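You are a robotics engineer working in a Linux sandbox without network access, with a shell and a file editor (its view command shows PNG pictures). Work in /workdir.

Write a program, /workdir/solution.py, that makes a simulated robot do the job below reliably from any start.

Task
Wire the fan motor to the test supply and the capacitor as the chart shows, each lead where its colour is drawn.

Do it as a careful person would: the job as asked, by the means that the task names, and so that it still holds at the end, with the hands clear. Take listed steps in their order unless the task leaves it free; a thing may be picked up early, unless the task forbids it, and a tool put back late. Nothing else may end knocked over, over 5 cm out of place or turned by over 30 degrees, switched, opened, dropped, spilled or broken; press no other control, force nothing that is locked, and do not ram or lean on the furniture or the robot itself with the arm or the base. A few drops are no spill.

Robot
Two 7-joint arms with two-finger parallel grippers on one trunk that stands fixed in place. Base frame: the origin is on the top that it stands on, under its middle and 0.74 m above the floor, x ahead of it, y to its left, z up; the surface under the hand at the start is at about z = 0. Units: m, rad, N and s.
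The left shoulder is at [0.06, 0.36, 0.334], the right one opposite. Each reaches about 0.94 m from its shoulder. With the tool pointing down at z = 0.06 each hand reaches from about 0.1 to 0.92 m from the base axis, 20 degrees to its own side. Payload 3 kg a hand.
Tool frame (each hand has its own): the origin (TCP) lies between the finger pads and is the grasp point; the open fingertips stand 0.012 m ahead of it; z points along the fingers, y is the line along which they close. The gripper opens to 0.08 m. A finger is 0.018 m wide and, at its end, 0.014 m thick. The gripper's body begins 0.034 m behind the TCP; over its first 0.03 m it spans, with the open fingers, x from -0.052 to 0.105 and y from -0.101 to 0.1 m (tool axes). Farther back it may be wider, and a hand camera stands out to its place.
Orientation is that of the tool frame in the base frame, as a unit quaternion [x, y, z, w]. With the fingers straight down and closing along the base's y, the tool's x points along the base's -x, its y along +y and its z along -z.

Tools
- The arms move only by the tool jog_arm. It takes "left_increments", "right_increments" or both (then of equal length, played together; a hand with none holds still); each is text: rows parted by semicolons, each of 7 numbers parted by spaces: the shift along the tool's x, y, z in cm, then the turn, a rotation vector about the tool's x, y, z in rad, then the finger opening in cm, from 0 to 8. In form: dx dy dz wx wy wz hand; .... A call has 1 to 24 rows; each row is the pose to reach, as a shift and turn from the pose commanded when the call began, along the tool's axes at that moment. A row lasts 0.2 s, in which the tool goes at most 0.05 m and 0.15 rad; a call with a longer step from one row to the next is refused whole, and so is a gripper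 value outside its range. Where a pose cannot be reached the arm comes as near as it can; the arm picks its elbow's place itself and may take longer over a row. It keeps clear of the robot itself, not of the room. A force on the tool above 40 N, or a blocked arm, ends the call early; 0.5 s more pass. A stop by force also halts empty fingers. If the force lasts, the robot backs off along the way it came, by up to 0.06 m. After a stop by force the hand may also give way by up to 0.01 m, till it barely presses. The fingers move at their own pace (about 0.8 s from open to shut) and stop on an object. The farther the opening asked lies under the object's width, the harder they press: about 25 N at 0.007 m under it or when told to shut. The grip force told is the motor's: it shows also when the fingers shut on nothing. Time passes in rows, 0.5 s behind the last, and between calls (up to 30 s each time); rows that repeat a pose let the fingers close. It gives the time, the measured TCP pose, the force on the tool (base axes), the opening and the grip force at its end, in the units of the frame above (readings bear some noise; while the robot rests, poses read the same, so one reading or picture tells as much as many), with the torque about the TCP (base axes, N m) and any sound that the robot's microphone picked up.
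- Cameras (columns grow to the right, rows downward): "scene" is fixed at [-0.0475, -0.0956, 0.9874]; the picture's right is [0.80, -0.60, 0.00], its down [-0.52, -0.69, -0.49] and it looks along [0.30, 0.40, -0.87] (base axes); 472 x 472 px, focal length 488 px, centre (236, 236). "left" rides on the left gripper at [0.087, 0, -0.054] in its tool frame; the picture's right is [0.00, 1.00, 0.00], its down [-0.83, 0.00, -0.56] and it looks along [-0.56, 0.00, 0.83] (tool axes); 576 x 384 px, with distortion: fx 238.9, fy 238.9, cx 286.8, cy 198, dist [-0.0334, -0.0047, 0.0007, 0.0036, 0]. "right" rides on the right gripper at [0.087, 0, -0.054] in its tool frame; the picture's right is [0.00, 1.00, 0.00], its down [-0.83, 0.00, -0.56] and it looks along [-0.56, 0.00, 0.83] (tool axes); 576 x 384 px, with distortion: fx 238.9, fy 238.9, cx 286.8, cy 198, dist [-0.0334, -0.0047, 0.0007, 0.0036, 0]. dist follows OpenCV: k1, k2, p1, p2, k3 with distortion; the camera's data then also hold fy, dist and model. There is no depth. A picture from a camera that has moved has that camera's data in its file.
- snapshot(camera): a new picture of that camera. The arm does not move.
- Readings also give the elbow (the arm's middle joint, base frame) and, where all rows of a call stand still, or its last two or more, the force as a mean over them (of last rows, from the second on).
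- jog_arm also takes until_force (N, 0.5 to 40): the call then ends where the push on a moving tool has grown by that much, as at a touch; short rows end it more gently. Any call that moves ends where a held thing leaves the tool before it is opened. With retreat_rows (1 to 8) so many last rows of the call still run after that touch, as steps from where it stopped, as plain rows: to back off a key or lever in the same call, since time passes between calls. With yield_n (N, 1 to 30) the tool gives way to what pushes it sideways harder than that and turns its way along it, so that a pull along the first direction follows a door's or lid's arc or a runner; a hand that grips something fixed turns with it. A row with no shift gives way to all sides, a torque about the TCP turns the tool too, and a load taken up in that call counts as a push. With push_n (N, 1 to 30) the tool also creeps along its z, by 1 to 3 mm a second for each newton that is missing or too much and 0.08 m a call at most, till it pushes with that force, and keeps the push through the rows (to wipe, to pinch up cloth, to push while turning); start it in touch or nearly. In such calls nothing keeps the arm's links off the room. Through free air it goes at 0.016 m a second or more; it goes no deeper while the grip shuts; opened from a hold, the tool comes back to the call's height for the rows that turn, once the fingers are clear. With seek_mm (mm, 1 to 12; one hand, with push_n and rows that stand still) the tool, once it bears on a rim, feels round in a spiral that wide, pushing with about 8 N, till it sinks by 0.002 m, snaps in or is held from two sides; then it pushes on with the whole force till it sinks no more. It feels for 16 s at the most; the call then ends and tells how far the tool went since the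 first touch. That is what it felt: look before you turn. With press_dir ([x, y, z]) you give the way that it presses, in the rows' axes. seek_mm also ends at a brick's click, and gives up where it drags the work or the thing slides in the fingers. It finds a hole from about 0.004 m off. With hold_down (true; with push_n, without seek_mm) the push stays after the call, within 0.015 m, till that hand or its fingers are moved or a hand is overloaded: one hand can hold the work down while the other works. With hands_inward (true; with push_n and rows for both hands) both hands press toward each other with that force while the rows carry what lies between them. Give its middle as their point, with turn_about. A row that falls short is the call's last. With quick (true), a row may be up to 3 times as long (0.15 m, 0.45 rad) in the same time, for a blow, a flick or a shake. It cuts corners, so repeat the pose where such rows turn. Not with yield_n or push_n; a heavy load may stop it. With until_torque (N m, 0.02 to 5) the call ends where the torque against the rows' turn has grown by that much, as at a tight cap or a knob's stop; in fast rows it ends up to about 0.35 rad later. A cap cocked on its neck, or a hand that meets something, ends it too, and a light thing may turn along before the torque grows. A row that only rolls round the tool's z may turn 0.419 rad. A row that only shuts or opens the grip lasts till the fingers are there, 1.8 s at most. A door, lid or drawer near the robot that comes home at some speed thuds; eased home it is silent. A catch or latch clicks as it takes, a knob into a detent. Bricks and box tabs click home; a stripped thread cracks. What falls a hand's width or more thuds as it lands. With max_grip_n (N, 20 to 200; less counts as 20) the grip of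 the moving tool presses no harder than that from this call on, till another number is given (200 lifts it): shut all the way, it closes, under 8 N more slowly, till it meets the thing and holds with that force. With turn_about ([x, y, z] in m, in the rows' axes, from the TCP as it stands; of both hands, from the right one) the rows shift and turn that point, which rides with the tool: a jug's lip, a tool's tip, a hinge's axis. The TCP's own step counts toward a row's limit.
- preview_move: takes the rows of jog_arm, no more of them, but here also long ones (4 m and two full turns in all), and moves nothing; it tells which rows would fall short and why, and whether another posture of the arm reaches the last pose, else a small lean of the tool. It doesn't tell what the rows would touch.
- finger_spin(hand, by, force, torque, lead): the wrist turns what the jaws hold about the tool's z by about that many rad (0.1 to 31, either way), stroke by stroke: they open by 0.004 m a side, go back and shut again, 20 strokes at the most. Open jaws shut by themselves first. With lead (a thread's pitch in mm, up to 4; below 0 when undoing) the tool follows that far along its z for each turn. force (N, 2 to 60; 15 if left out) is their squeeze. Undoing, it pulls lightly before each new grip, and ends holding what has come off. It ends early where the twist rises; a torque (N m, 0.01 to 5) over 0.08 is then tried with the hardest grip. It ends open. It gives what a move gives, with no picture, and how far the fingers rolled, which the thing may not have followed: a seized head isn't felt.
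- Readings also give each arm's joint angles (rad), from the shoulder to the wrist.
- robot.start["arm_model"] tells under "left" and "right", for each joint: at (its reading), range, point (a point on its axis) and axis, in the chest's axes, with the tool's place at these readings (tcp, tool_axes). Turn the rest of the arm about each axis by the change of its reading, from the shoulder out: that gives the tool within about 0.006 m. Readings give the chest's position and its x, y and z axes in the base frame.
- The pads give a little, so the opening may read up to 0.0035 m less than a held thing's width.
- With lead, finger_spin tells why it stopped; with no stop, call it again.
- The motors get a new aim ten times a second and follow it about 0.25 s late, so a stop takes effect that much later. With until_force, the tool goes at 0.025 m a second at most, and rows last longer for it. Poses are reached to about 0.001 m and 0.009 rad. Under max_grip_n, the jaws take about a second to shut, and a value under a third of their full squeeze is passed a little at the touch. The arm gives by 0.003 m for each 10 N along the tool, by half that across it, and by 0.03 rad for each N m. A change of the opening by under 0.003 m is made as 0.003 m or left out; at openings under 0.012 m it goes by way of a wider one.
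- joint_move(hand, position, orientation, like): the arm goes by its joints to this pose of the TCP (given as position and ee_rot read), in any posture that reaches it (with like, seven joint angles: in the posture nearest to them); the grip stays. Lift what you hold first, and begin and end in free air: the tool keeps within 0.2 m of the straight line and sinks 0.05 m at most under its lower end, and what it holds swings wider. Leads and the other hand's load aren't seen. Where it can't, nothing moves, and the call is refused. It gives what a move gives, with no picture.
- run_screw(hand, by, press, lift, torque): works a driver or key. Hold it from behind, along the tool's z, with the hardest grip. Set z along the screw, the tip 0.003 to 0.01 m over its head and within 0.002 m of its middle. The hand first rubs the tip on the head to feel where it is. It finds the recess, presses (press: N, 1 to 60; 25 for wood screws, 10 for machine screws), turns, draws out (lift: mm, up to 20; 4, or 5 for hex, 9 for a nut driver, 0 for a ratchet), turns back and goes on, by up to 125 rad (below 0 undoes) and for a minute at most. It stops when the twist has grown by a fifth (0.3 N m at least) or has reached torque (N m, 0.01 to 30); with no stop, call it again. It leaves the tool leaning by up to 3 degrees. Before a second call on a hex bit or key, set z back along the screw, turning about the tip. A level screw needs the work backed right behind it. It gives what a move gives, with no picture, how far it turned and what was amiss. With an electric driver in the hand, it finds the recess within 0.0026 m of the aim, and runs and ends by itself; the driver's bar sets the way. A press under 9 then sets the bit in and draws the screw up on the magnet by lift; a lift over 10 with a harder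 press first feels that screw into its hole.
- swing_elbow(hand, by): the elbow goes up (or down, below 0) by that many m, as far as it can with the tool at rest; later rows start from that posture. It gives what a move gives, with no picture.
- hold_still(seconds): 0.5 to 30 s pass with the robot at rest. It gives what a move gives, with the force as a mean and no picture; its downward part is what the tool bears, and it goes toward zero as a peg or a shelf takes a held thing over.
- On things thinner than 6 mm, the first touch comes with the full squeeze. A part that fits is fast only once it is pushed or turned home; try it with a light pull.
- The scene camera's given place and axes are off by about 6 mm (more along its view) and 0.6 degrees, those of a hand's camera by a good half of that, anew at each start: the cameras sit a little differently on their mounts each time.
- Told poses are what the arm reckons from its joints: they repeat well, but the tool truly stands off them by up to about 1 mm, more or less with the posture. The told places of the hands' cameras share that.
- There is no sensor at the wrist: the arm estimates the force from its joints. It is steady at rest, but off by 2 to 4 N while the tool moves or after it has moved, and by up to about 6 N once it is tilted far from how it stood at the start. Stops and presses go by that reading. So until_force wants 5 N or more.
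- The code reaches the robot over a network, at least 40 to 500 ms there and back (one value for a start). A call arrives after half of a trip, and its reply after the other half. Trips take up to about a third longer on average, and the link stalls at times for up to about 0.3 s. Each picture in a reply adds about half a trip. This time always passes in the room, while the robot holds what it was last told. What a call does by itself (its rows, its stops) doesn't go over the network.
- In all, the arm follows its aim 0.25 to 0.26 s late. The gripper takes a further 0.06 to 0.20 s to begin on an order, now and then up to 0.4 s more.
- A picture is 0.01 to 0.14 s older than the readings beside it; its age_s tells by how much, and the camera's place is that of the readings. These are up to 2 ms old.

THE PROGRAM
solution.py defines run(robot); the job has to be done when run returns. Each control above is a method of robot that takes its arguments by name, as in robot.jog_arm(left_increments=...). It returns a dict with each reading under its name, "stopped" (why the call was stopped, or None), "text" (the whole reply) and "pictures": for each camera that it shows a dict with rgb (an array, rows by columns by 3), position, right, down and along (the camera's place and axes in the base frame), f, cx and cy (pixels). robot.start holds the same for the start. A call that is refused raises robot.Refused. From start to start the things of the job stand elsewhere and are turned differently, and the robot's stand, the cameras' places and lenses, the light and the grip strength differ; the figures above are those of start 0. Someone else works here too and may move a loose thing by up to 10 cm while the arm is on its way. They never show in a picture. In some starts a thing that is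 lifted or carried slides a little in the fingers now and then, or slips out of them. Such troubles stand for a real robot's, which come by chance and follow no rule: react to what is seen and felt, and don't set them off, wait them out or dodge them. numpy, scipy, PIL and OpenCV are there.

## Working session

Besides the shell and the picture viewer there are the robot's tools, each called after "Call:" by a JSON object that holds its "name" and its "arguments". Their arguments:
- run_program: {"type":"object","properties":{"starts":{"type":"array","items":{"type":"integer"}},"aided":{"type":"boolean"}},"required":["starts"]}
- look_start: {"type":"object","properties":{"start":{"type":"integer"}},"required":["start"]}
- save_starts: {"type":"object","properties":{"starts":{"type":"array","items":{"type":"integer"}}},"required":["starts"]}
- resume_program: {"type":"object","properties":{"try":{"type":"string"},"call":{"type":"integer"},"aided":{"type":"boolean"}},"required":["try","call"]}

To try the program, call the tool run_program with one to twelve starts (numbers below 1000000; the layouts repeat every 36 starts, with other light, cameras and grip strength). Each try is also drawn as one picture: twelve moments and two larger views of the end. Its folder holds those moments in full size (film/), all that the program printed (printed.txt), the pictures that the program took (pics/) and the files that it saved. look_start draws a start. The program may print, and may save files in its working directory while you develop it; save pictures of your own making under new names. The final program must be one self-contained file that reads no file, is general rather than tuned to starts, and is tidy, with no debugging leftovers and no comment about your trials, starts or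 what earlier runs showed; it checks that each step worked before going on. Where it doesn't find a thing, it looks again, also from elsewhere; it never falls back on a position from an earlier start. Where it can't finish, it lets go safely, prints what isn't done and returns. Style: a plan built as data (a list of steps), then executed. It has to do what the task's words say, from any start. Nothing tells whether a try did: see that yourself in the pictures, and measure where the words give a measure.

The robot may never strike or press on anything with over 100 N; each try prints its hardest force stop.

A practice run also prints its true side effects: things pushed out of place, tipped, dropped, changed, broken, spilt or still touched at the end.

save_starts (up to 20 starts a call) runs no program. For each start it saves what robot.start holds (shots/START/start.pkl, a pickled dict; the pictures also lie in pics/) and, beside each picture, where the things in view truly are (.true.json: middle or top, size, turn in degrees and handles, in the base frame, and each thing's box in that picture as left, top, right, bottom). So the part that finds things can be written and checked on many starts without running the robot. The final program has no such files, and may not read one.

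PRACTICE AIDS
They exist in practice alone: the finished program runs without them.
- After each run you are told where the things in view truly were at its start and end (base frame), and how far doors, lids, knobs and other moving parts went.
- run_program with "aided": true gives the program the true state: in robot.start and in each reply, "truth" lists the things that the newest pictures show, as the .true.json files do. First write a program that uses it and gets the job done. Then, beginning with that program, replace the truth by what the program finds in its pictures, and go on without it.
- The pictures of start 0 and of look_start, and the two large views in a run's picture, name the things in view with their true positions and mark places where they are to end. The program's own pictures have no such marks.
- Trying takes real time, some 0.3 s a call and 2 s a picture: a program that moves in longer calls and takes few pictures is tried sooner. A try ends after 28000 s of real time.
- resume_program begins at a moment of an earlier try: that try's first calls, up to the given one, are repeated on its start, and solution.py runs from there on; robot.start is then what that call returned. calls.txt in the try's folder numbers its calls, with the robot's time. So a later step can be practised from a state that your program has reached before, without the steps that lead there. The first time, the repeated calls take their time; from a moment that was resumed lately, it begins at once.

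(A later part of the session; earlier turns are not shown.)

View /workdir/my/z.png

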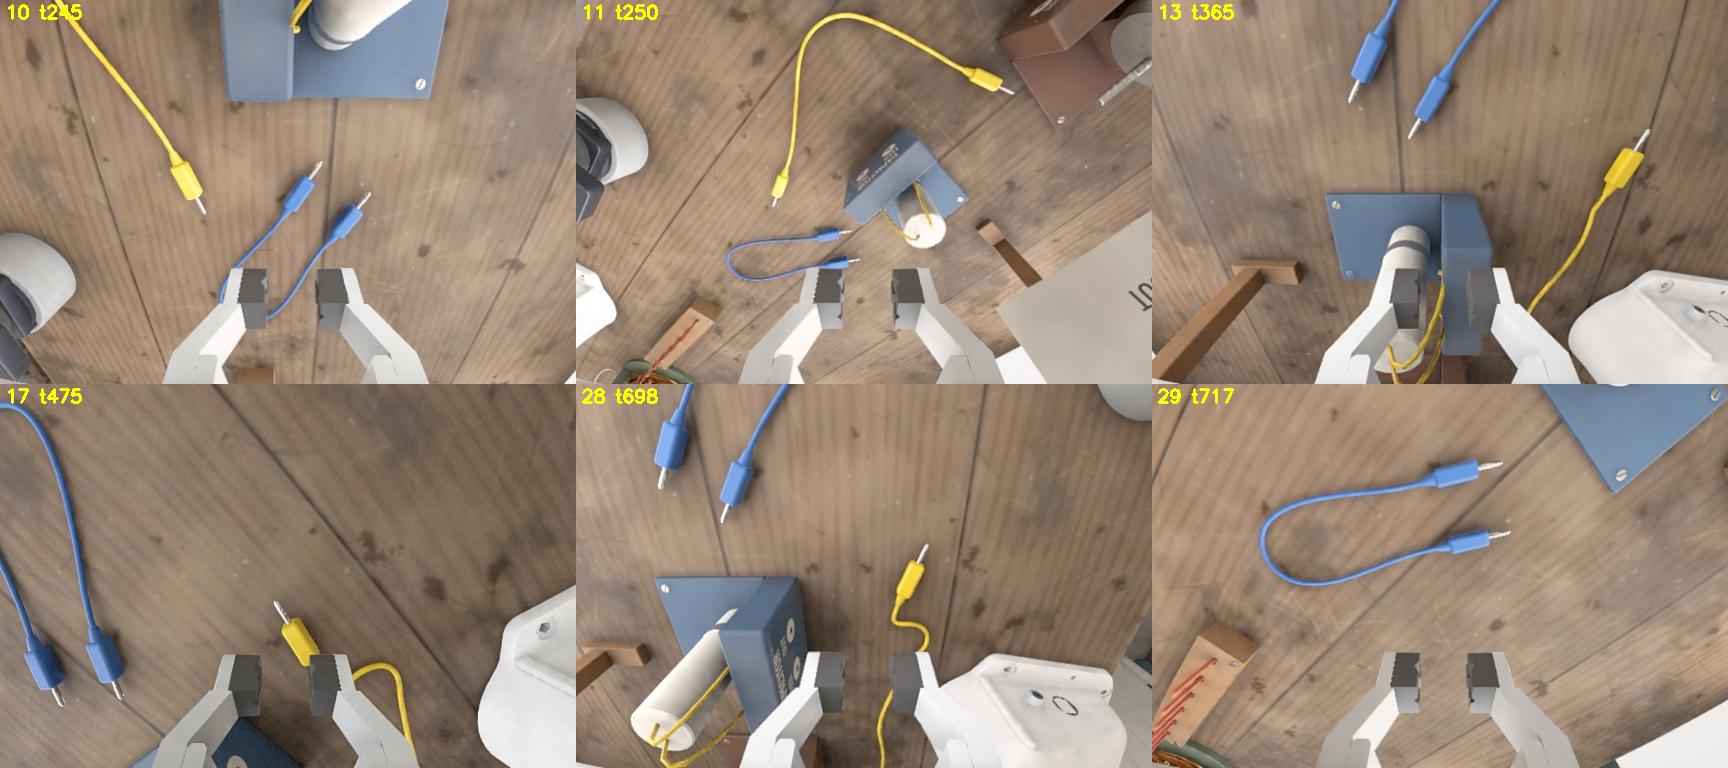

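```bash
cd /workdir; ls; ls my src; wc -l src/*.py; cat solution.py; cat my/debug.py
```

```text
bak
my
pics
runs
shots
solution.py
src
start0
my:
a.txt
b.txt
chk.py
debug.py
det.py
det2.py
dev.py
e_head.py
e_look.py
exp.py
exp2.py
exp3.py
fake.py
feas.py
feas2.py
kin.py
lg.sh
m.py
meas.py
mm.py
mont.py
off.py
oracle.pkl
p265.pkl
p280.pkl
p295.pkl
p3.pkl
p4.pkl
pa.pkl
pb.pkl
pp.py
r1.py
r10.py
r11.pkl
r11.py
r12.py
r13.py
r14.py
r15.py
r16.py
r17.py
r2.py
r3.py
r4.py
r5.py
r6.py
r7.py
r8.py
r9.py
rod.py
scene0.png
scene1.png
scene2.png
scene3.png
sn.py
sol_dev.py
survey.py
t.py
t1.py
t10.py
t11.py
t12.py
t13.py
t14.py
t15.py
t16.py
t17.py
t18.py
t19.py
t2.py
t20.py
t21.py
t22.py
t23.py
t3.py
t30.py
t31.py
t32.py
t33.py
t34.py
t4.py
t5.py
t6.py
t7.py
t8.py
t9.py
top.py
top2.py
tr.py
tri.py
tuck.npy
tuck.pkl
tuck2.pkl
tuck265.pkl
tuck280.pkl
tuck295.pkl
tuck3.pkl
tuck4.pkl
z.png
zoom.py
zz.py

src:
bench.py
core.py
leads.py
motion.py
panels.py
plan.py
task.py
vision.py
  231 src/bench.py
  239 src/core.py
  144 src/leads.py
  312 src/motion.py
  115 src/panels.py
  277 src/plan.py
  208 src/task.py
  106 src/vision.py
 1632 total
for f in ('src/core','src/motion','src/vision','src/leads','src/panels','src/bench','src/plan','src/task','my/debug'): exec(compile(open(f'/workdir/{f}.py').read(),f,'exec'))
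import json,builtins
_log=open('log.txt','w')
def LOG(*a): builtins.print(*a,file=_log,flush=True)
def print(*a,**k):
    LOG(*a)
    if not str(a[0]).startswith('DBG'): builtins.print(*a,**k)
def DEBUG(job,tag):
    b=job.body; be=job.bench
    if tag=='survey':
        LOG('panels',be.panels.round(4).tolist(),'mounts',{h:(m*1000).round(1).tolist() for h,m in be.mounts.items()},'t',b.state['time_s'],''.join(c[0] for c in be.chart.values()))
        json.dump({'panels':be.panels.tolist(),'mounts':{h:m.tolist() for h,m in be.mounts.items()}},open('cal.json','w'))
    if tag in('grip','before') and 'truth' in b.robot.start:
        hand,colour,hold=job.held.take.hand,job.held.take.plug.colour,job.held.take.hold
        r=b.robot.snapshot(camera=hand); p,a=b.pose(hand); p0,a0=grasp((np.zeros(3),np.eye(3)),hold); F=a@a0.T; o=p-F@p0
        T=[t for t in r['truth'] if t['name']==colour+' plug']
        if T:
            t=min(T,key=lambda t:norm(np.array(t['centre'])-p))
            LOG('  ',tag,'inhand',((np.array(t['centre'])-o)@F*1000+[12,0,0]).round(1),'tilt',t.get('tilt'),'w',b.width(hand),'t',b.state['time_s'])
        else: LOG('  ',tag,'no truth')
    if tag=='end': LOG('end',b.state['time_s'],sorted(be.seated))
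import pickle
_pic=Bench.picture; _count=[0]
def _picture(self,hand):
    r=self.body.robot.snapshot(camera=hand); _count[0]+=1
    if self.panels is not None:
        pickle.dump(dict(hand=hand,pic=r['pictures'][hand],truth=r.get('truth'),state={k:v for k,v in self.body.state.items() if k not in('pictures','truth')},seated=set(self.seated),loose=[tuple(p) for p in self.loose],taken=self.taken,mounts=self.mounts,panels=self.panels,resting=self.body.resting),open(f'snap{_count[0]:02d}.pkl','wb'))
    return View(r['pictures'][hand],self.mounts[hand])
Bench.picture=_picture
_note=Bench.note
def _n(self,hand,view,least=0.6):
    o=_note(self,hand,view,least); LOG('DBG note',_count[0],' '.join(f'{p.colour[:3]}({p.spot[0]:.3f},{p.spot[1]:.3f},{np.degrees(wrap(p.spot[2])):.0f}){len(p.cable)}' for p in self.loose if p.seen==self.taken)); return o
Bench.note=_n
_take=Job.take
def _t(self,route):
    w=route.take; h=w.hold; p=route.put.plug; f=lambda s:f'({s[0]:.3f},{s[1]:.3f},{np.degrees(wrap(s[2])):.0f})'
    LOG(f"GO {w.plug.colour}{f(w.plug.spot)} {w.hand[0]}{h.flip}/{np.degrees(h.pitch):.0f}",'cable%.0f'%(100*np.hypot(*h.site[:2])) if h.site else 'skew' if w.opening==WIDE else '','->',f(p.spot) if p else 'socket',f"cost {route.cost:.1f} t {self.body.state['time_s']:.0f} snap {_count[0]}")
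    return _take(self,route)
Job.take=_t
```

```bash
cd /workdir; cat src/core.py src/motion.py
```

```text
from collections import namedtuple
from contextlib import contextmanager
from itertools import islice

import cv2
import numpy as np
from scipy import ndimage
from scipy.linalg import block_diag
from scipy.optimize import least_squares
from scipy.sparse.csgraph import dijkstra
from scipy.spatial.transform import Rotation

PI = np.pi
EX, EY, EZ = np.eye(3)
DOWN = np.diag([-1.0, 1.0, -1.0])
HANDS = ("left", "right")


class Trouble(Exception):
    """A step did not work out."""


class Stuck(Exception):
    """It is not safe to go on."""


# ---------------------------------------------------------------- geometry

def turn(axis, angle):
    """Rotation matrices about base axis 0, 1 or 2."""
    angle = np.asarray(angle, float)
    i, j = (axis + 1) % 3, (axis + 2) % 3
    out = np.zeros(angle.shape + (3, 3))
    out[..., axis, axis] = 1
    out[..., i, i] = out[..., j, j] = np.cos(angle)
    out[..., j, i] = np.sin(angle)
    out[..., i, j] = -np.sin(angle)
    return out


def unit(v):
    return v / np.linalg.norm(v, axis=-1, keepdims=True)


def norm(v):
    return np.linalg.norm(v, axis=-1)


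def heading(angle):
    return np.array([np.cos(angle), np.sin(angle), 0.0])


def wrap(angle):
    return (angle + PI) % (2 * PI) - PI


def tool_axes(yaw, pitch=0.0, roll=0.0):
    """The tool's axes with the camera looking along yaw; pitch leans the fingers that way."""
    return turn(2, yaw) @ turn(0, roll) @ turn(1, -pitch) @ DOWN


def angle_between(a, b):
    return np.arccos(np.clip((np.einsum("...ij,...ij", a, b) - 1) / 2, -1, 1))


def grid(*spans):
    return np.stack(np.meshgrid(*spans, indexing="ij"), -1).reshape(-1, len(spans))


def between(first, second, share):
    """The pose that lies a share of the way from one (position, axes) to another."""
    spin = Rotation.from_matrix(first[1].T @ second[1]).as_rotvec()
    return first[0] + (second[0] - first[0]) * share, first[1] @ Rotation.from_rotvec(spin * share).as_matrix()


def shifted(pose, shift):
    return pose[0] + shift, pose[1]


def withdrawn(pose, distance):
    return shifted(pose, -distance * pose[1][:, 2])


class Box:
    """An obstacle given by two corners in its own frame; with round_about, the cylinder about that axis within them."""

    def __init__(self, low, high, origin=(0, 0, 0), axes=np.eye(3), round_about=None):
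        low, high = np.array(low, float), np.array(high, float)
        self.axes, self.round_about = axes, round_about
        self.middle = np.asarray(origin) + axes @ (low + high) / 2
        self.half = (high - low) / 2

    def distance(self, points):
        local = np.abs((points - self.middle) @ self.axes)
        d = local - self.half
        if self.round_about is not None:
            k = self.round_about
            d = np.stack([d[..., k], np.hypot(local[..., k - 1], local[..., k - 2]) - self.half[k - 1]], -1)
        out = np.maximum(d, 0)
        return np.sqrt(np.einsum("...i,...i", out, out)) + np.minimum(d.max(-1), 0)

    def hides(self, eye, points):
        rays = (points - eye) @ self.axes + 1e-9
        hits = (np.array([-self.half, self.half])[:, None] - (eye - self.middle) @ self.axes) / rays
        return np.maximum(hits.min(0).max(1), 0) < np.minimum(hits.max(0).min(1), 1)


# ---------------------------------------------------------------- the arms

# Link lengths (a, d, alpha) of the right arm; the left one is its mirror image.
LINKS = [(0, 0, 0), (0, 0, -PI / 2), (0, 0.316, PI / 2), (0.0825, 0, PI / 2),
         (-0.0825, 0.384, -PI / 2), (0, 0, PI / 2), (0.088, 0, PI / 2)]
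SIGNS = np.array([1, 1, 1, -1, 1, -1, 1.0])
OFFSETS = np.array([0, 0, 0, 0, 0, PI, PI / 4])
WRIST_TO_TCP = 0.207
FLANGE = turn(2, 3 * PI / 4)

# Balls (link, x, y, z, radius) that fill the arm; link 0 is the foot, link 8 the tool, its fingers last.
BALLS = np.array(
    [(0, 0, 0, z, 0.083) for z in (-0.304, -0.269, -0.234, -0.209)]
    + [(0, -0.09, 0.035, -0.3, 0.065), (0, -0.09, -0.035, -0.3, 0.065), (0, -0.06, 0, -0.264, 0.065),
       (1, 0, 0, -0.17, 0.06), (1, 0, 0, -0.12, 0.06), (1, 0, -0.04, -0.06, 0.055),
       (1, 0, -0.03, 0, 0.06), (1, 0, -0.075, 0, 0.056),
       (2, 0, 0, 0.03, 0.06), (2, 0, 0, 0.075, 0.056), (2, 0, -0.06, 0.04, 0.055),
       (2, 0, -0.12, 0, 0.06), (2, 0, -0.17, 0, 0.06),
       (3, 0, 0, -0.1, 0.06), (3, 0, 0, -0.06, 0.055), (3, 0.04, 0.03, -0.03, 0.05),
       (3, 0.08, 0.06, 0, 0.055), (3, 0.08, 0.02, 0, 0.055),
       (4, 0, 0, 0.02, 0.055), (4, 0, 0, 0.06, 0.055), (4, -0.04, 0.04, 0.03, 0.05),
       (4, -0.08, 0.06, 0, 0.055), (4, -0.08, 0.095, 0, 0.06),
       (5, 0, 0, -0.22, 0.06), (5, 0, 0.05, -0.18, 0.045), (5, 0, 0.08, -0.14, 0.033),
       (5, 0, 0.085, -0.11, 0.033), (5, 0, 0.09, -0.08, 0.033), (5, 0, 0.095, -0.05, 0.033),
       (5, 0, 0.03, 0, 0.05), (5, 0, 0.082, 0, 0.05),
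       (6, 0, 0, 0, 0.048), (6, 0.04, 0, 0, 0.045), (6, 0.088, 0.048, 0, 0.045),
       (6, 0.088, 0.02, 0, 0.047), (6, 0.088, -0.015, 0, 0.047),
       (7, 0, 0, 0.07, 0.047), (7, 0.035, 0.035, 0.08, 0.028), (7, 0.05, 0.05, 0.083, 0.022)]
    + [(8, 0, y, -0.056, 0.021) for y in (-0.078, -0.05, 0.05, 0.078)]
    + [(8, x, y, -0.04, 0.005) for x in (-0.014, 0.014) for y in (-0.05, -0.025, 0, 0.025, 0.05)]
    + [(8, x, y, -0.04, 0.005) for x in (-0.006, 0.006) for y in (-0.092, 0.092)]
    + [(8, x, y, -0.06, 0.009) for x in (-0.011, 0.011) for y in (-0.091, 0.091)]
    + [(8, 0, y, -0.082, 0.026) for y in (-0.075, -0.04, 0.04, 0.075)]
    + [(8, 0, 0, -0.078, 0.031), (8, 0.055, 0, -0.076, 0.01), (8, 0.092, 0, -0.062, 0.013)]
    + [(8, x, y, z, 0.004) for x, z in ((0.095, -0.053), (0.083, -0.061)) for y in (-0.009, 0.009)]
    + [(8, x, y, z, 0.003) for x, z in ((-0.033, -0.047), (-0.049, -0.047), (-0.049, -0.072)) for y in (-0.015, 0.015)]
    + [(8, 0, s * y, z, r) for y, z, r in ((0.007, 0.003, 0.009), (0.012, -0.012, 0.01), (0.014, -0.026, 0.011))
       for s in (-1, 1)])
BALL_LINK = BALLS[:, 0].astype(int)
RADII = BALLS[:, 4]
FINGER = np.arange(len(BALLS)) >= len(BALLS) - 6
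TOOL = BALL_LINK == 8
INNER, OUTER = (BALL_LINK > 0) & (BALL_LINK < 5 + (BALLS[:, 3] < -0.06)), BALL_LINK >= 5
# For the balls of one arm that can meet, the distance at which they touch.
TOUCH = np.array([[ra + rb if a <= 2 or b - a >= 3 else -1 for b, rb in zip(BALL_LINK[OUTER], RADII[OUTER])]
                  for a, ra in zip(BALL_LINK[INNER], RADII[INNER])])


def ball_places(opening):
    local = BALLS[:, 1:4].copy()
    local[FINGER, 1] += np.sign(local[FINGER, 1]) * opening / 2
    return local


def gaps(a, b):
    """Distances between two sets of points, for many postures at once."""
    square = (a * a).sum(-1)[..., None] + (b * b).sum(-1)[..., None, :] - 2 * a @ np.swapaxes(b, -1, -2)
    return np.sqrt(np.maximum(square, 0))


class Arm:
    """Kinematics of one arm."""

    def __init__(self, hand, start):
        model = start["arm_model"][hand]
        self.mirror = np.array([1, -1 if hand == "left" else 1, 1.0])
        self.shoulder = np.array(start["chest position"]) + model["point"][1]
        self.range = np.array(model["range"])

    def frames(self, q):
        q = np.atleast_2d(q) * SIGNS + OFFSETS
        axes, points = [np.broadcast_to(np.eye(3), (len(q), 3, 3))], [np.zeros((len(q), 3))]
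        for i, (a, d, alpha) in enumerate(LINKS):
            r = axes[-1] @ turn(0, alpha)
            points.append(points[-1] + r[:, :, 0] * a + r[:, :, 2] * d)
            axes.append(r @ turn(2, q[:, i]))
        points.append(points[-1] + axes[-1][:, :, 2] * WRIST_TO_TCP)
        axes.append(axes[-1] @ FLANGE * self.mirror)
        return self.shoulder + np.stack(points, 1) * self.mirror, np.stack(axes, 1) * self.mirror[:, None]

    def pose(self, q):
        points, axes = self.frames(q)
        return (points[0, -1], axes[0, -1]) if np.ndim(q) == 1 else (points[:, -1], axes[:, -1])

    def balls(self, q, opening):
        points, axes = self.frames(q)
        return points[:, BALL_LINK] + (axes[:, BALL_LINK] @ ball_places(opening)[:, :, None])[..., 0]

    def slack(self, q):
        """How far the joints are from their stops."""
        return np.minimum(q - self.range[:, 0], self.range[:, 1] - q).min(-1)

    def postures(self, position, axes, count=90):
        """The joint angles that reach a pose, sampled along the last joint."""
        axes = self.mirror[:, None] * axes * self.mirror
        t7 = np.linspace(self.range[6, 0] + 0.05, self.range[6, 1] - 0.05, count) + OFFSETS[6]
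        r6 = axes @ FLANGE.T @ turn(2, -t7) @ turn(0, -PI / 2)
        home = axes[:, 2] * WRIST_TO_TCP + LINKS[6][0] * r6[:, :, 0] - (position - self.shoulder) * self.mirror
        upper, lower, crank = LINKS[2][1], LINKS[4][1], LINKS[3][0]
        l1, l2 = np.hypot(upper, crank), np.hypot(lower, crank)
        u = np.einsum("nji,nj->ni", r6, home)
        with np.errstate(invalid="ignore"):
            t4 = (np.arccos((l1 ** 2 + l2 ** 2 - norm(home) ** 2) / (2 * l1 * l2))
                  + np.arctan2(upper, crank) + np.arctan2(lower, crank) - 2 * PI)
            side = np.sign(crank - crank * np.cos(t4) - upper * np.sin(t4))
            rise = np.arcsin((crank * np.sin(t4) - upper * np.cos(t4) - lower) / np.hypot(u[:, 0], u[:, 1]))
        found = []
        for t6 in (rise, PI - rise):
            t6 = (t6 - np.arctan2(u[:, 1], u[:, 0]) + 1.2) % (2 * PI) - 1.2
            r56 = turn(0, PI / 2) @ turn(2, t6)
            v = np.einsum("nij,nj->ni", r56, u)
            t5 = np.arctan2(-v[:, 1] * side, v[:, 0] * side)
            r3 = r6 @ np.swapaxes(turn(0, PI / 2) @ turn(2, t4) @ turn(0, -PI / 2) @ turn(2, t5) @ r56, 1, 2)
            for s in (1, -1):
                found.append(np.stack([np.arctan2(s * r3[:, 1, 2], s * r3[:, 0, 2]),
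                                       s * np.arccos(np.clip(r3[:, 2, 2], -1, 1)),
                                       np.arctan2(s * r3[:, 2, 1], -s * r3[:, 2, 0]), t4, t5, t6, t7], 1))
        q = (np.vstack(found) - OFFSETS) * SIGNS
        return q[self.slack(q) > 0]

    def follow(self, q, position, axes):
        """Moves postures by the shortest way to a pose near by; tells which of them get there."""
        for step in range(5):
            points, frames = self.frames(q)
            miss = np.c_[position - points[:, -1],
                         0.2 * Rotation.from_matrix(axes @ np.swapaxes(frames[:, -1], 1, 2)).as_rotvec()]
            hinges = frames[:, 1:8, :, 2] * SIGNS[:, None] * self.mirror[1]
            jacobian = np.concatenate([np.cross(hinges, points[:, -1:] - points[:, 1:8]), 0.2 * hinges], -1)
            if step < 4:
                square = np.swapaxes(jacobian, 1, 2) @ jacobian + 1e-5 * np.eye(6)
                q = q + np.clip((jacobian @ np.linalg.solve(square, miss[..., None]))[..., 0], -0.2, 0.2)
        return q, norm(miss) < 0.001


# ---------------------------------------------------------------- moving

POLE = Box((-0.022, -0.022, 0), (0.022, 0.022, 1.0), round_about=2)
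POLE_BASE = [Box((-0.057, -0.057, 0), (0.057, 0.057, 0.085), round_about=2), Box((-0.13, -0.034, 0.075), (0.086, 0.034, 0.115))]
KEEP_OFF = 0.021  # the gap that the controller keeps between parts of the robot
PARKED = {"left": np.array([-0.8, -0.45, 0, 1.9, 0, 1.5, 0]), "right": np.array([0.0, -0.45, 0, 1.9, 0, 1.5, 0])}
CABLE_LAYER = 0.055  # empty hands travel above the cables
BARRED, TOUCHING = 100.0, 3.5


def other(hand):
    return HANDS[hand == "left"]


class Body:
    """The robot: its readings, its room to move, and its motions. One arm works while the other is parked."""

    def __init__(self, robot):
        self.robot = robot
        self.state = robot.start
        self.arms = {hand: Arm(hand, robot.start) for hand in HANDS}
        self.opening = {hand: self.width(hand) for hand in HANDS}
        self.resting = {hand: self.arms[hand].balls(self.joints(hand), 0.08)[0] for hand in HANDS}
        self.furniture, self.clutter = [], []
        self.random = np.random.default_rng(1)
        self.knocks, self.wary = 0, False

    def heed(self, reply):
        """Takes in the robot's reply to a move. After a knock the arm feels its way, and after a few it stops for good."""
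        self.state = reply
        if "passed its limit" in (reply["stopped"] or ""):
            print("DBG KNOCK", reply["stopped"][:90], reply["left_position"], reply["right_position"])
            self.knocks, self.wary = self.knocks + 1, True
            if self.knocks > 4:
                raise Stuck("the arm keeps running into something")

    def joints(self, hand):
        return np.array(self.state[hand + "_joint angles"])

    def pose(self, hand):
        return np.array(self.state[hand + "_position"]), Rotation.from_quat(self.state[hand + "_ee_rot"]).as_matrix()

    def width(self, hand):
        return self.state[hand + "_gripper_width"]

    def room(self, points, floor=0.0):
        """How far points are from the bench and what stands on it."""
        return np.min([points[..., 2] - floor] + [box.distance(points) for box in POLE_BASE + self.furniture + self.clutter], 0)

    def tool_clearance(self, poses, opening):
        """For each pose of a hand: the gap to the robot's feet and pole beyond what must be kept, and to the room."""
        points = np.array([position + ball_places(opening)[TOOL] @ axes.T for position, axes in poses])
        feet = np.vstack([balls[BALL_LINK == 0] for balls in self.resting.values()])
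        own = np.minimum((gaps(points, feet) - np.tile(RADII[BALL_LINK == 0], 2)).min(2), POLE.distance(points))
        return (own - RADII[TOOL]).min(1) - KEEP_OFF, (self.room(points, -0.02 * FINGER[TOOL]) - RADII[TOOL]).min(1)

    def clearance(self, hand, q, opening, floor=0.0):
        """The same two gaps for postures of an arm, ball by ball."""
        balls = self.arms[hand].balls(q, opening)
        bulky, foot, moving, far = RADII > 0.011, BALL_LINK == 0, BALL_LINK > 1, BALL_LINK > 3
        still, sizes = np.vstack([self.resting[other(hand)][bulky], balls[0, foot]]), np.r_[RADII[bulky], RADII[foot]]
        own, room = np.ones((2,) + balls.shape[:2])
        own[:, moving] = POLE.distance(balls[:, moving]) - RADII[moving]
        own[:, far] = np.minimum(own[:, far], (gaps(balls[:, far], still) - sizes).min(2) - RADII[far])
        own[:, OUTER] = np.minimum(own[:, OUTER], (gaps(balls[:, INNER], balls[:, OUTER]) - TOUCH).min(1))
        room[:, moving] = self.room(balls[:, moving], floor) - RADII[moving]
        return own - KEEP_OFF, room

    def strain(self, hand, q):
        """A cost for how near the arm's links come to stops and obstacles."""
        own, room = (gap[:, ~TOOL].min(1) for gap in self.clearance(hand, q, 0.02))
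        slack = self.arms[hand].slack(q)
        cost = 2 * np.exp(-own.clip(0) / 0.012) + 2 * np.exp(-room.clip(0) / 0.015) + 3 * np.exp(-slack.clip(0) / 0.1)
        return cost + BARRED * ((own < 0) | (room < 0.005) | (slack < 0.04))

    def postures(self, hand, pose, count=14):
        """Some easy and unlike postures for a pose."""
        q = self.arms[hand].postures(*pose, 64)
        if not len(q):
            return q
        cost, chosen = self.strain(hand, q), []
        for i in np.argsort(cost):
            if cost[i] < BARRED and len(chosen) < count and all(norm(q[i] - q[j]) > 0.45 for j in chosen):
                chosen.append(i)
        return q[chosen]

    def track(self, hand, q, poses):
        """The paths of postures as the tool passes through the poses, and which of them are lost on the way."""
        paths, lost = [], np.zeros(len(q), bool)
        for pose in poses:
            last = q
            q, there = self.arms[hand].follow(q, *pose)
            lost |= ~there | (np.abs(q - last).max(1) > 0.6)
            paths.append(q)
        return np.stack(paths, 1), lost

    def crowding(self, hand, paths, free, leeway):
        """How hard paths press on their bounds, from 0 to TOUCHING and beyond; the tool counts at its free poses only."""
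        arm, q = self.arms[hand], paths.reshape(-1, 7)
        counted = np.resize(free, len(q))[:, None]
        spaces = [np.where(counted | ~TOOL, gap, 1) for gap in self.clearance(hand, q, 0.013)]
        spaces += [np.where(counted, leeway(*arm.pose(q)), 1), 0.1 * (q - arm.range[:, 0]), 0.1 * (arm.range[:, 1] - q)]
        return np.logaddexp(0, TOUCHING - np.hstack(spaces) / 0.004).reshape(paths.shape[:-1] + (-1,))

    def thread(self, hand, poses):
        """A rough path of postures through poses; it passes over those that are out of reach."""
        layers = {i: self.arms[hand].postures(*pose, 72) for i, pose in enumerate(poses) if i % 2 or i in (0, len(poses) - 1)}
        paths, totals, passed = None, None, []
        for i, q in layers.items():
            if not len(q):
                continue
            costs = 2 * np.minimum(self.strain(hand, q), 15)
            if passed:
                sums = totals + 40 * gaps(q, paths[:, -1]) ** 2 / (i - passed[-1])
                paths, totals = np.concatenate([paths[sums.argmin(1)], q[:, None]], 1), sums.min(1) + costs
            else:
                paths, totals = q[:, None], costs
            passed.append(i)
        return np.array([np.interp(np.arange(len(poses)), passed, joint) for joint in paths[totals.argmin()].T]).T

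    def ease(self, hand, poses, free, leeway):
        """A path of postures that keeps off its bounds, and strictly to the poses that are not free; and its cost."""
        path = self.thread(hand, poses)
        places, frames = (np.array(part) for part in zip(*poses))
        weights = np.repeat(np.where(free[:, None], [30, 3], [1500, 300]), 3, 1)
        steps = np.diff(np.eye(len(path)), axis=0)
        smooth = np.kron(40 * steps.T @ steps, np.eye(7))
        best = (np.inf, path, BARRED)
        for count in range(24):
            path[~free] = self.arms[hand].follow(path[~free], places[~free], frames[~free])[0]
            paths = path + 1e-5 * np.eye(8, 7, -1)[:, None]
            position, axes = self.arms[hand].pose(paths.reshape(-1, 7))
            spin = Rotation.from_matrix(axes @ np.tile(frames, (8, 1, 1)).swapaxes(1, 2)).as_rotvec()
            astray = np.c_[position - np.tile(places, (8, 1)), spin].reshape(8, -1, 6) * weights
            misses = np.concatenate([astray, self.crowding(hand, paths, free, leeway)], -1)
            total = (misses[0] ** 2).sum() + path.ravel() @ smooth @ path.ravel()
            if total < best[0]:
                gain, worst = best[0] - total, np.abs(misses[0]).max()
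                best = (total, path, worst + total / 50 + BARRED * (worst > TOUCHING - 0.5 or np.abs(steps @ path).max() > 0.5))
                if gain < 0.01 * total:
                    break
            slopes = np.moveaxis(misses[1:] - misses[0], 0, 1) / 1e-5
            curve = block_diag(*slopes @ slopes.swapaxes(1, 2)) + smooth + (1 + count) * np.eye(path.size)
            step = np.linalg.solve(curve, (slopes @ misses[0, ..., None]).ravel() + smooth @ path.ravel())
            path = path - step.reshape(-1, 7) * min(1, 0.3 / np.abs(step).max())
        return best[1:]

    def find_path(self, hand, begin, goal, tries):
        """Joint-space waypoints for an empty hand between two postures, or None."""
        arm, ends = self.arms[hand], np.array([begin, goal])
        wanted = np.array([[0.016], [0.02], [0.012]])

        def margins(q):
            return np.array([gap.min(1) for gap in self.clearance(hand, q, self.width(hand), CABLE_LAYER)] + [0.1 * arm.slack(q)])

        def free(q):
            away = np.abs(q[:, None] - ends).max(2) * 0.04 - 0.003
            return (margins(q) > np.minimum((at_ends[:, None] + away).min(2), wanted)).all(0)

        def passable(a, b):
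            q = np.linspace(a, b, int(np.abs(b - a).max() / 0.04) + 2)
            points = arm.pose(q)[0]
            line = np.linspace(points[0], points[-1], len(q))
            return norm(points - line).max() < 0.12 and points[:, 2].min() > line[:, 2].min() - 0.04 and free(q).all()

        def grow(tree, target):
            """Extends a tree toward a posture, as far as the way is free."""
            nodes, parents = tree
            i = int(np.argmin(norm(np.array(nodes) - target)))
            step = (target - nodes[i]) * min(1, 0.4 / (norm(target - nodes[i]) + 1e-9))
            q = nodes[i] + np.linspace(0, 1, 8)[1:, None] * step
            count = np.cumprod(free(q)).sum()
            if count > 1:
                nodes.append(q[count - 1])
                parents.append(i)
            return count

        def branch(nodes, parents):
            chain = [len(nodes) - 1]
            while chain[-1]:
                chain.append(parents[chain[-1]])
            return [nodes[i] for i in chain]

        at_ends = margins(ends)
        if passable(begin, goal):
            return [goal]
        trees = [([begin], [0]), ([goal], [0])]
        for tree, end in zip(trees, ends):
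            for q in self.track(hand, end[None], [shifted(arm.pose(end), 0.03 * i * EZ) for i in (1, 2, 3)])[0][0]:
                grow(tree, q)
        for n in range(tries):
            first, second = trees[::1 if n % 2 else -1]
            if n % 4 < 2:
                target = begin + (goal - begin) * self.random.random() + self.random.normal(size=7) * (0.25 + n / tries)
            else:
                target = first[0][int(len(first[0]) * self.random.random() ** 0.5)] + self.random.normal(size=7) * 0.25
            if grow(first, np.clip(target, arm.range[:, 0] + 0.06, arm.range[:, 1] - 0.06)) > 1:
                while grow(second, first[0][-1]) == 7:
                    if norm(second[0][-1] - first[0][-1]) < 1e-6:
                        return self.shorten(branch(*trees[0])[::-1] + branch(*trees[1])[1:], passable)[1:]
        return None

    def shorten(self, path, passable):
        for _ in range(100):
            if len(path) < 3:
                break
            i = self.random.integers(1, len(path) - 1)
            if passable(path[i - 1], path[i + 1]):
                del path[i]
                continue
            moved = path[i] + ((path[i - 1] + path[i + 1]) / 2 - path[i]) * self.random.random(7)
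            if passable(path[i - 1], moved) and passable(moved, path[i + 1]):
                path[i] = moved
        return path

    def swing(self, hand, q):
        """Goes by the joints to a posture; tells whether the robot took the order."""
        position, axes = self.arms[hand].pose(q)
        try:
            self.heed(self.robot.joint_move(hand=hand, position=position.tolist(), like=q.tolist(),
                                            orientation=Rotation.from_matrix(axes).as_quat().tolist()))
        except self.robot.Refused as why:
            print("DBG refused", hand, q.round(2).tolist(), self.joints(hand).round(2).tolist(), np.min(self.clearance(hand, q, 0.013), 2).round(3).ravel().tolist(), why)
            return False
        if np.abs(self.joints(hand) - q).max() > 0.35: print("DBG swing off", hand, (self.joints(hand) - q).round(2))
        if self.state["stopped"]:
            raise Trouble(f"the {hand} arm was stopped: {self.state['stopped']}")
        return True

    def travel(self, hand, goal):
        """Goes round the obstacles to a posture. A leg that the robot refuses is gone in short steps."""
        for _ in range(3):
            begin = self.joints(hand)
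            path = self.find_path(hand, begin, goal, 200)
            if path is None:
                legs = [self.find_path(hand, *ends, 700) for ends in ((begin, PARKED[hand]), (PARKED[hand], goal))]
                if None in legs:
                    break
                path = legs[0] + legs[1]
            for q in path:
                begin = self.joints(hand)
                if self.wary or not self.swing(hand, q):
                    self.sweep(hand, np.linspace(begin, q, int(norm(q - begin) / 0.15) + 2)[1:], 20)
                if np.abs(self.joints(hand) - q).max() > 0.4:
                    break
            else:
                self.wary = False
                return
        print("DBG noway", hand, self.joints(hand).round(3).tolist(), goal.round(3).tolist(), self.width(hand))
        raise Trouble(f"the {hand} arm found no way")

    def sweep(self, hand, path, force):
        """Takes the tool gently along a path of postures; the arm is set right where it drifts from them."""
        for part in np.array_split(path, -(-len(path) // 5)):
            there = self.glide(hand, *map(self.arms[hand].pose, part), until_force=force)
            print("DBG sweep", there, (self.joints(hand) - part[-1]).round(2), self.pose(hand)[0].round(3), self.state["stopped"])
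            if self.state["stopped"]:
                raise Trouble(f"the {hand} hand was held up on its way")
            if not there or np.abs(self.joints(hand) - part[-1]).max() > 0.25:
                self.swing(hand, part[-1])

    def park(self, hand):
        if norm(self.pose(hand)[0] - self.arms[hand].pose(PARKED[hand])[0]) > 0.02:
            self.travel(hand, PARKED[hand])
        self.resting[hand] = self.arms[hand].balls(self.joints(hand), 0.08)[0]

    @contextmanager
    def alone(self, hand):
        """For planning: takes the other arm as parked."""
        idle = other(hand)
        kept, self.resting[idle] = self.resting[idle], self.arms[idle].balls(PARKED[idle], 0.08)[0]
        yield
        self.resting[idle] = kept

    def go(self, hand, goal):
        """Takes an empty hand to a posture, with the other one out of the way."""
        self.park(other(hand))
        self.travel(hand, goal)

    def effort(self, hand, q):
        return norm((q - self.joints(hand)) * [1, 1, 1, 1, 0.7, 0.7, 0.5])

    def rows(self, hand, poses):
        here, axes = self.pose(hand)
        rows = [np.r_[(p - here) @ axes * 100, Rotation.from_matrix(axes.T @ r).as_rotvec(), self.opening[hand] * 100]
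                for p, r in poses]
        return {hand + "_increments": "; ".join(" ".join(f"{value:.4f}" for value in row) for row in rows)}

    def jog(self, hand, poses, **options):
        """Plays poses, given in the base frame, as the rows of one call."""
        try:
            self.heed(self.robot.jog_arm(**self.rows(hand, poses), **options))
        except self.robot.Refused as why:
            raise Trouble(f"a move of the {hand} hand was refused: {why}") from why
        return self.state

    def glide(self, hand, *poses, step=0.02, until_force=15):
        """Moves the tool in straight lines through poses, until it is held up; tells whether it got there."""
        rows = []
        for first, second in zip((self.pose(hand),) + poses, poses):
            count = int(max(norm(second[0] - first[0]), angle_between(second[1], first[1]) / 6) / step) + 1
            rows += [between(first, second, (i + 1) / count) for i in range(count)]
        for i in range(0, len(rows), 24):
            if self.jog(hand, rows[i:i + 24], until_force=until_force)["stopped"]:
                break
        return norm(self.pose(hand)[0] - poses[-1][0]) < 0.0025 and angle_between(self.pose(hand)[1], poses[-1][1]) < 0.04

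    def grip(self, hand, opening):
        self.opening[hand] = opening
        self.jog(hand, [self.pose(hand)])
```

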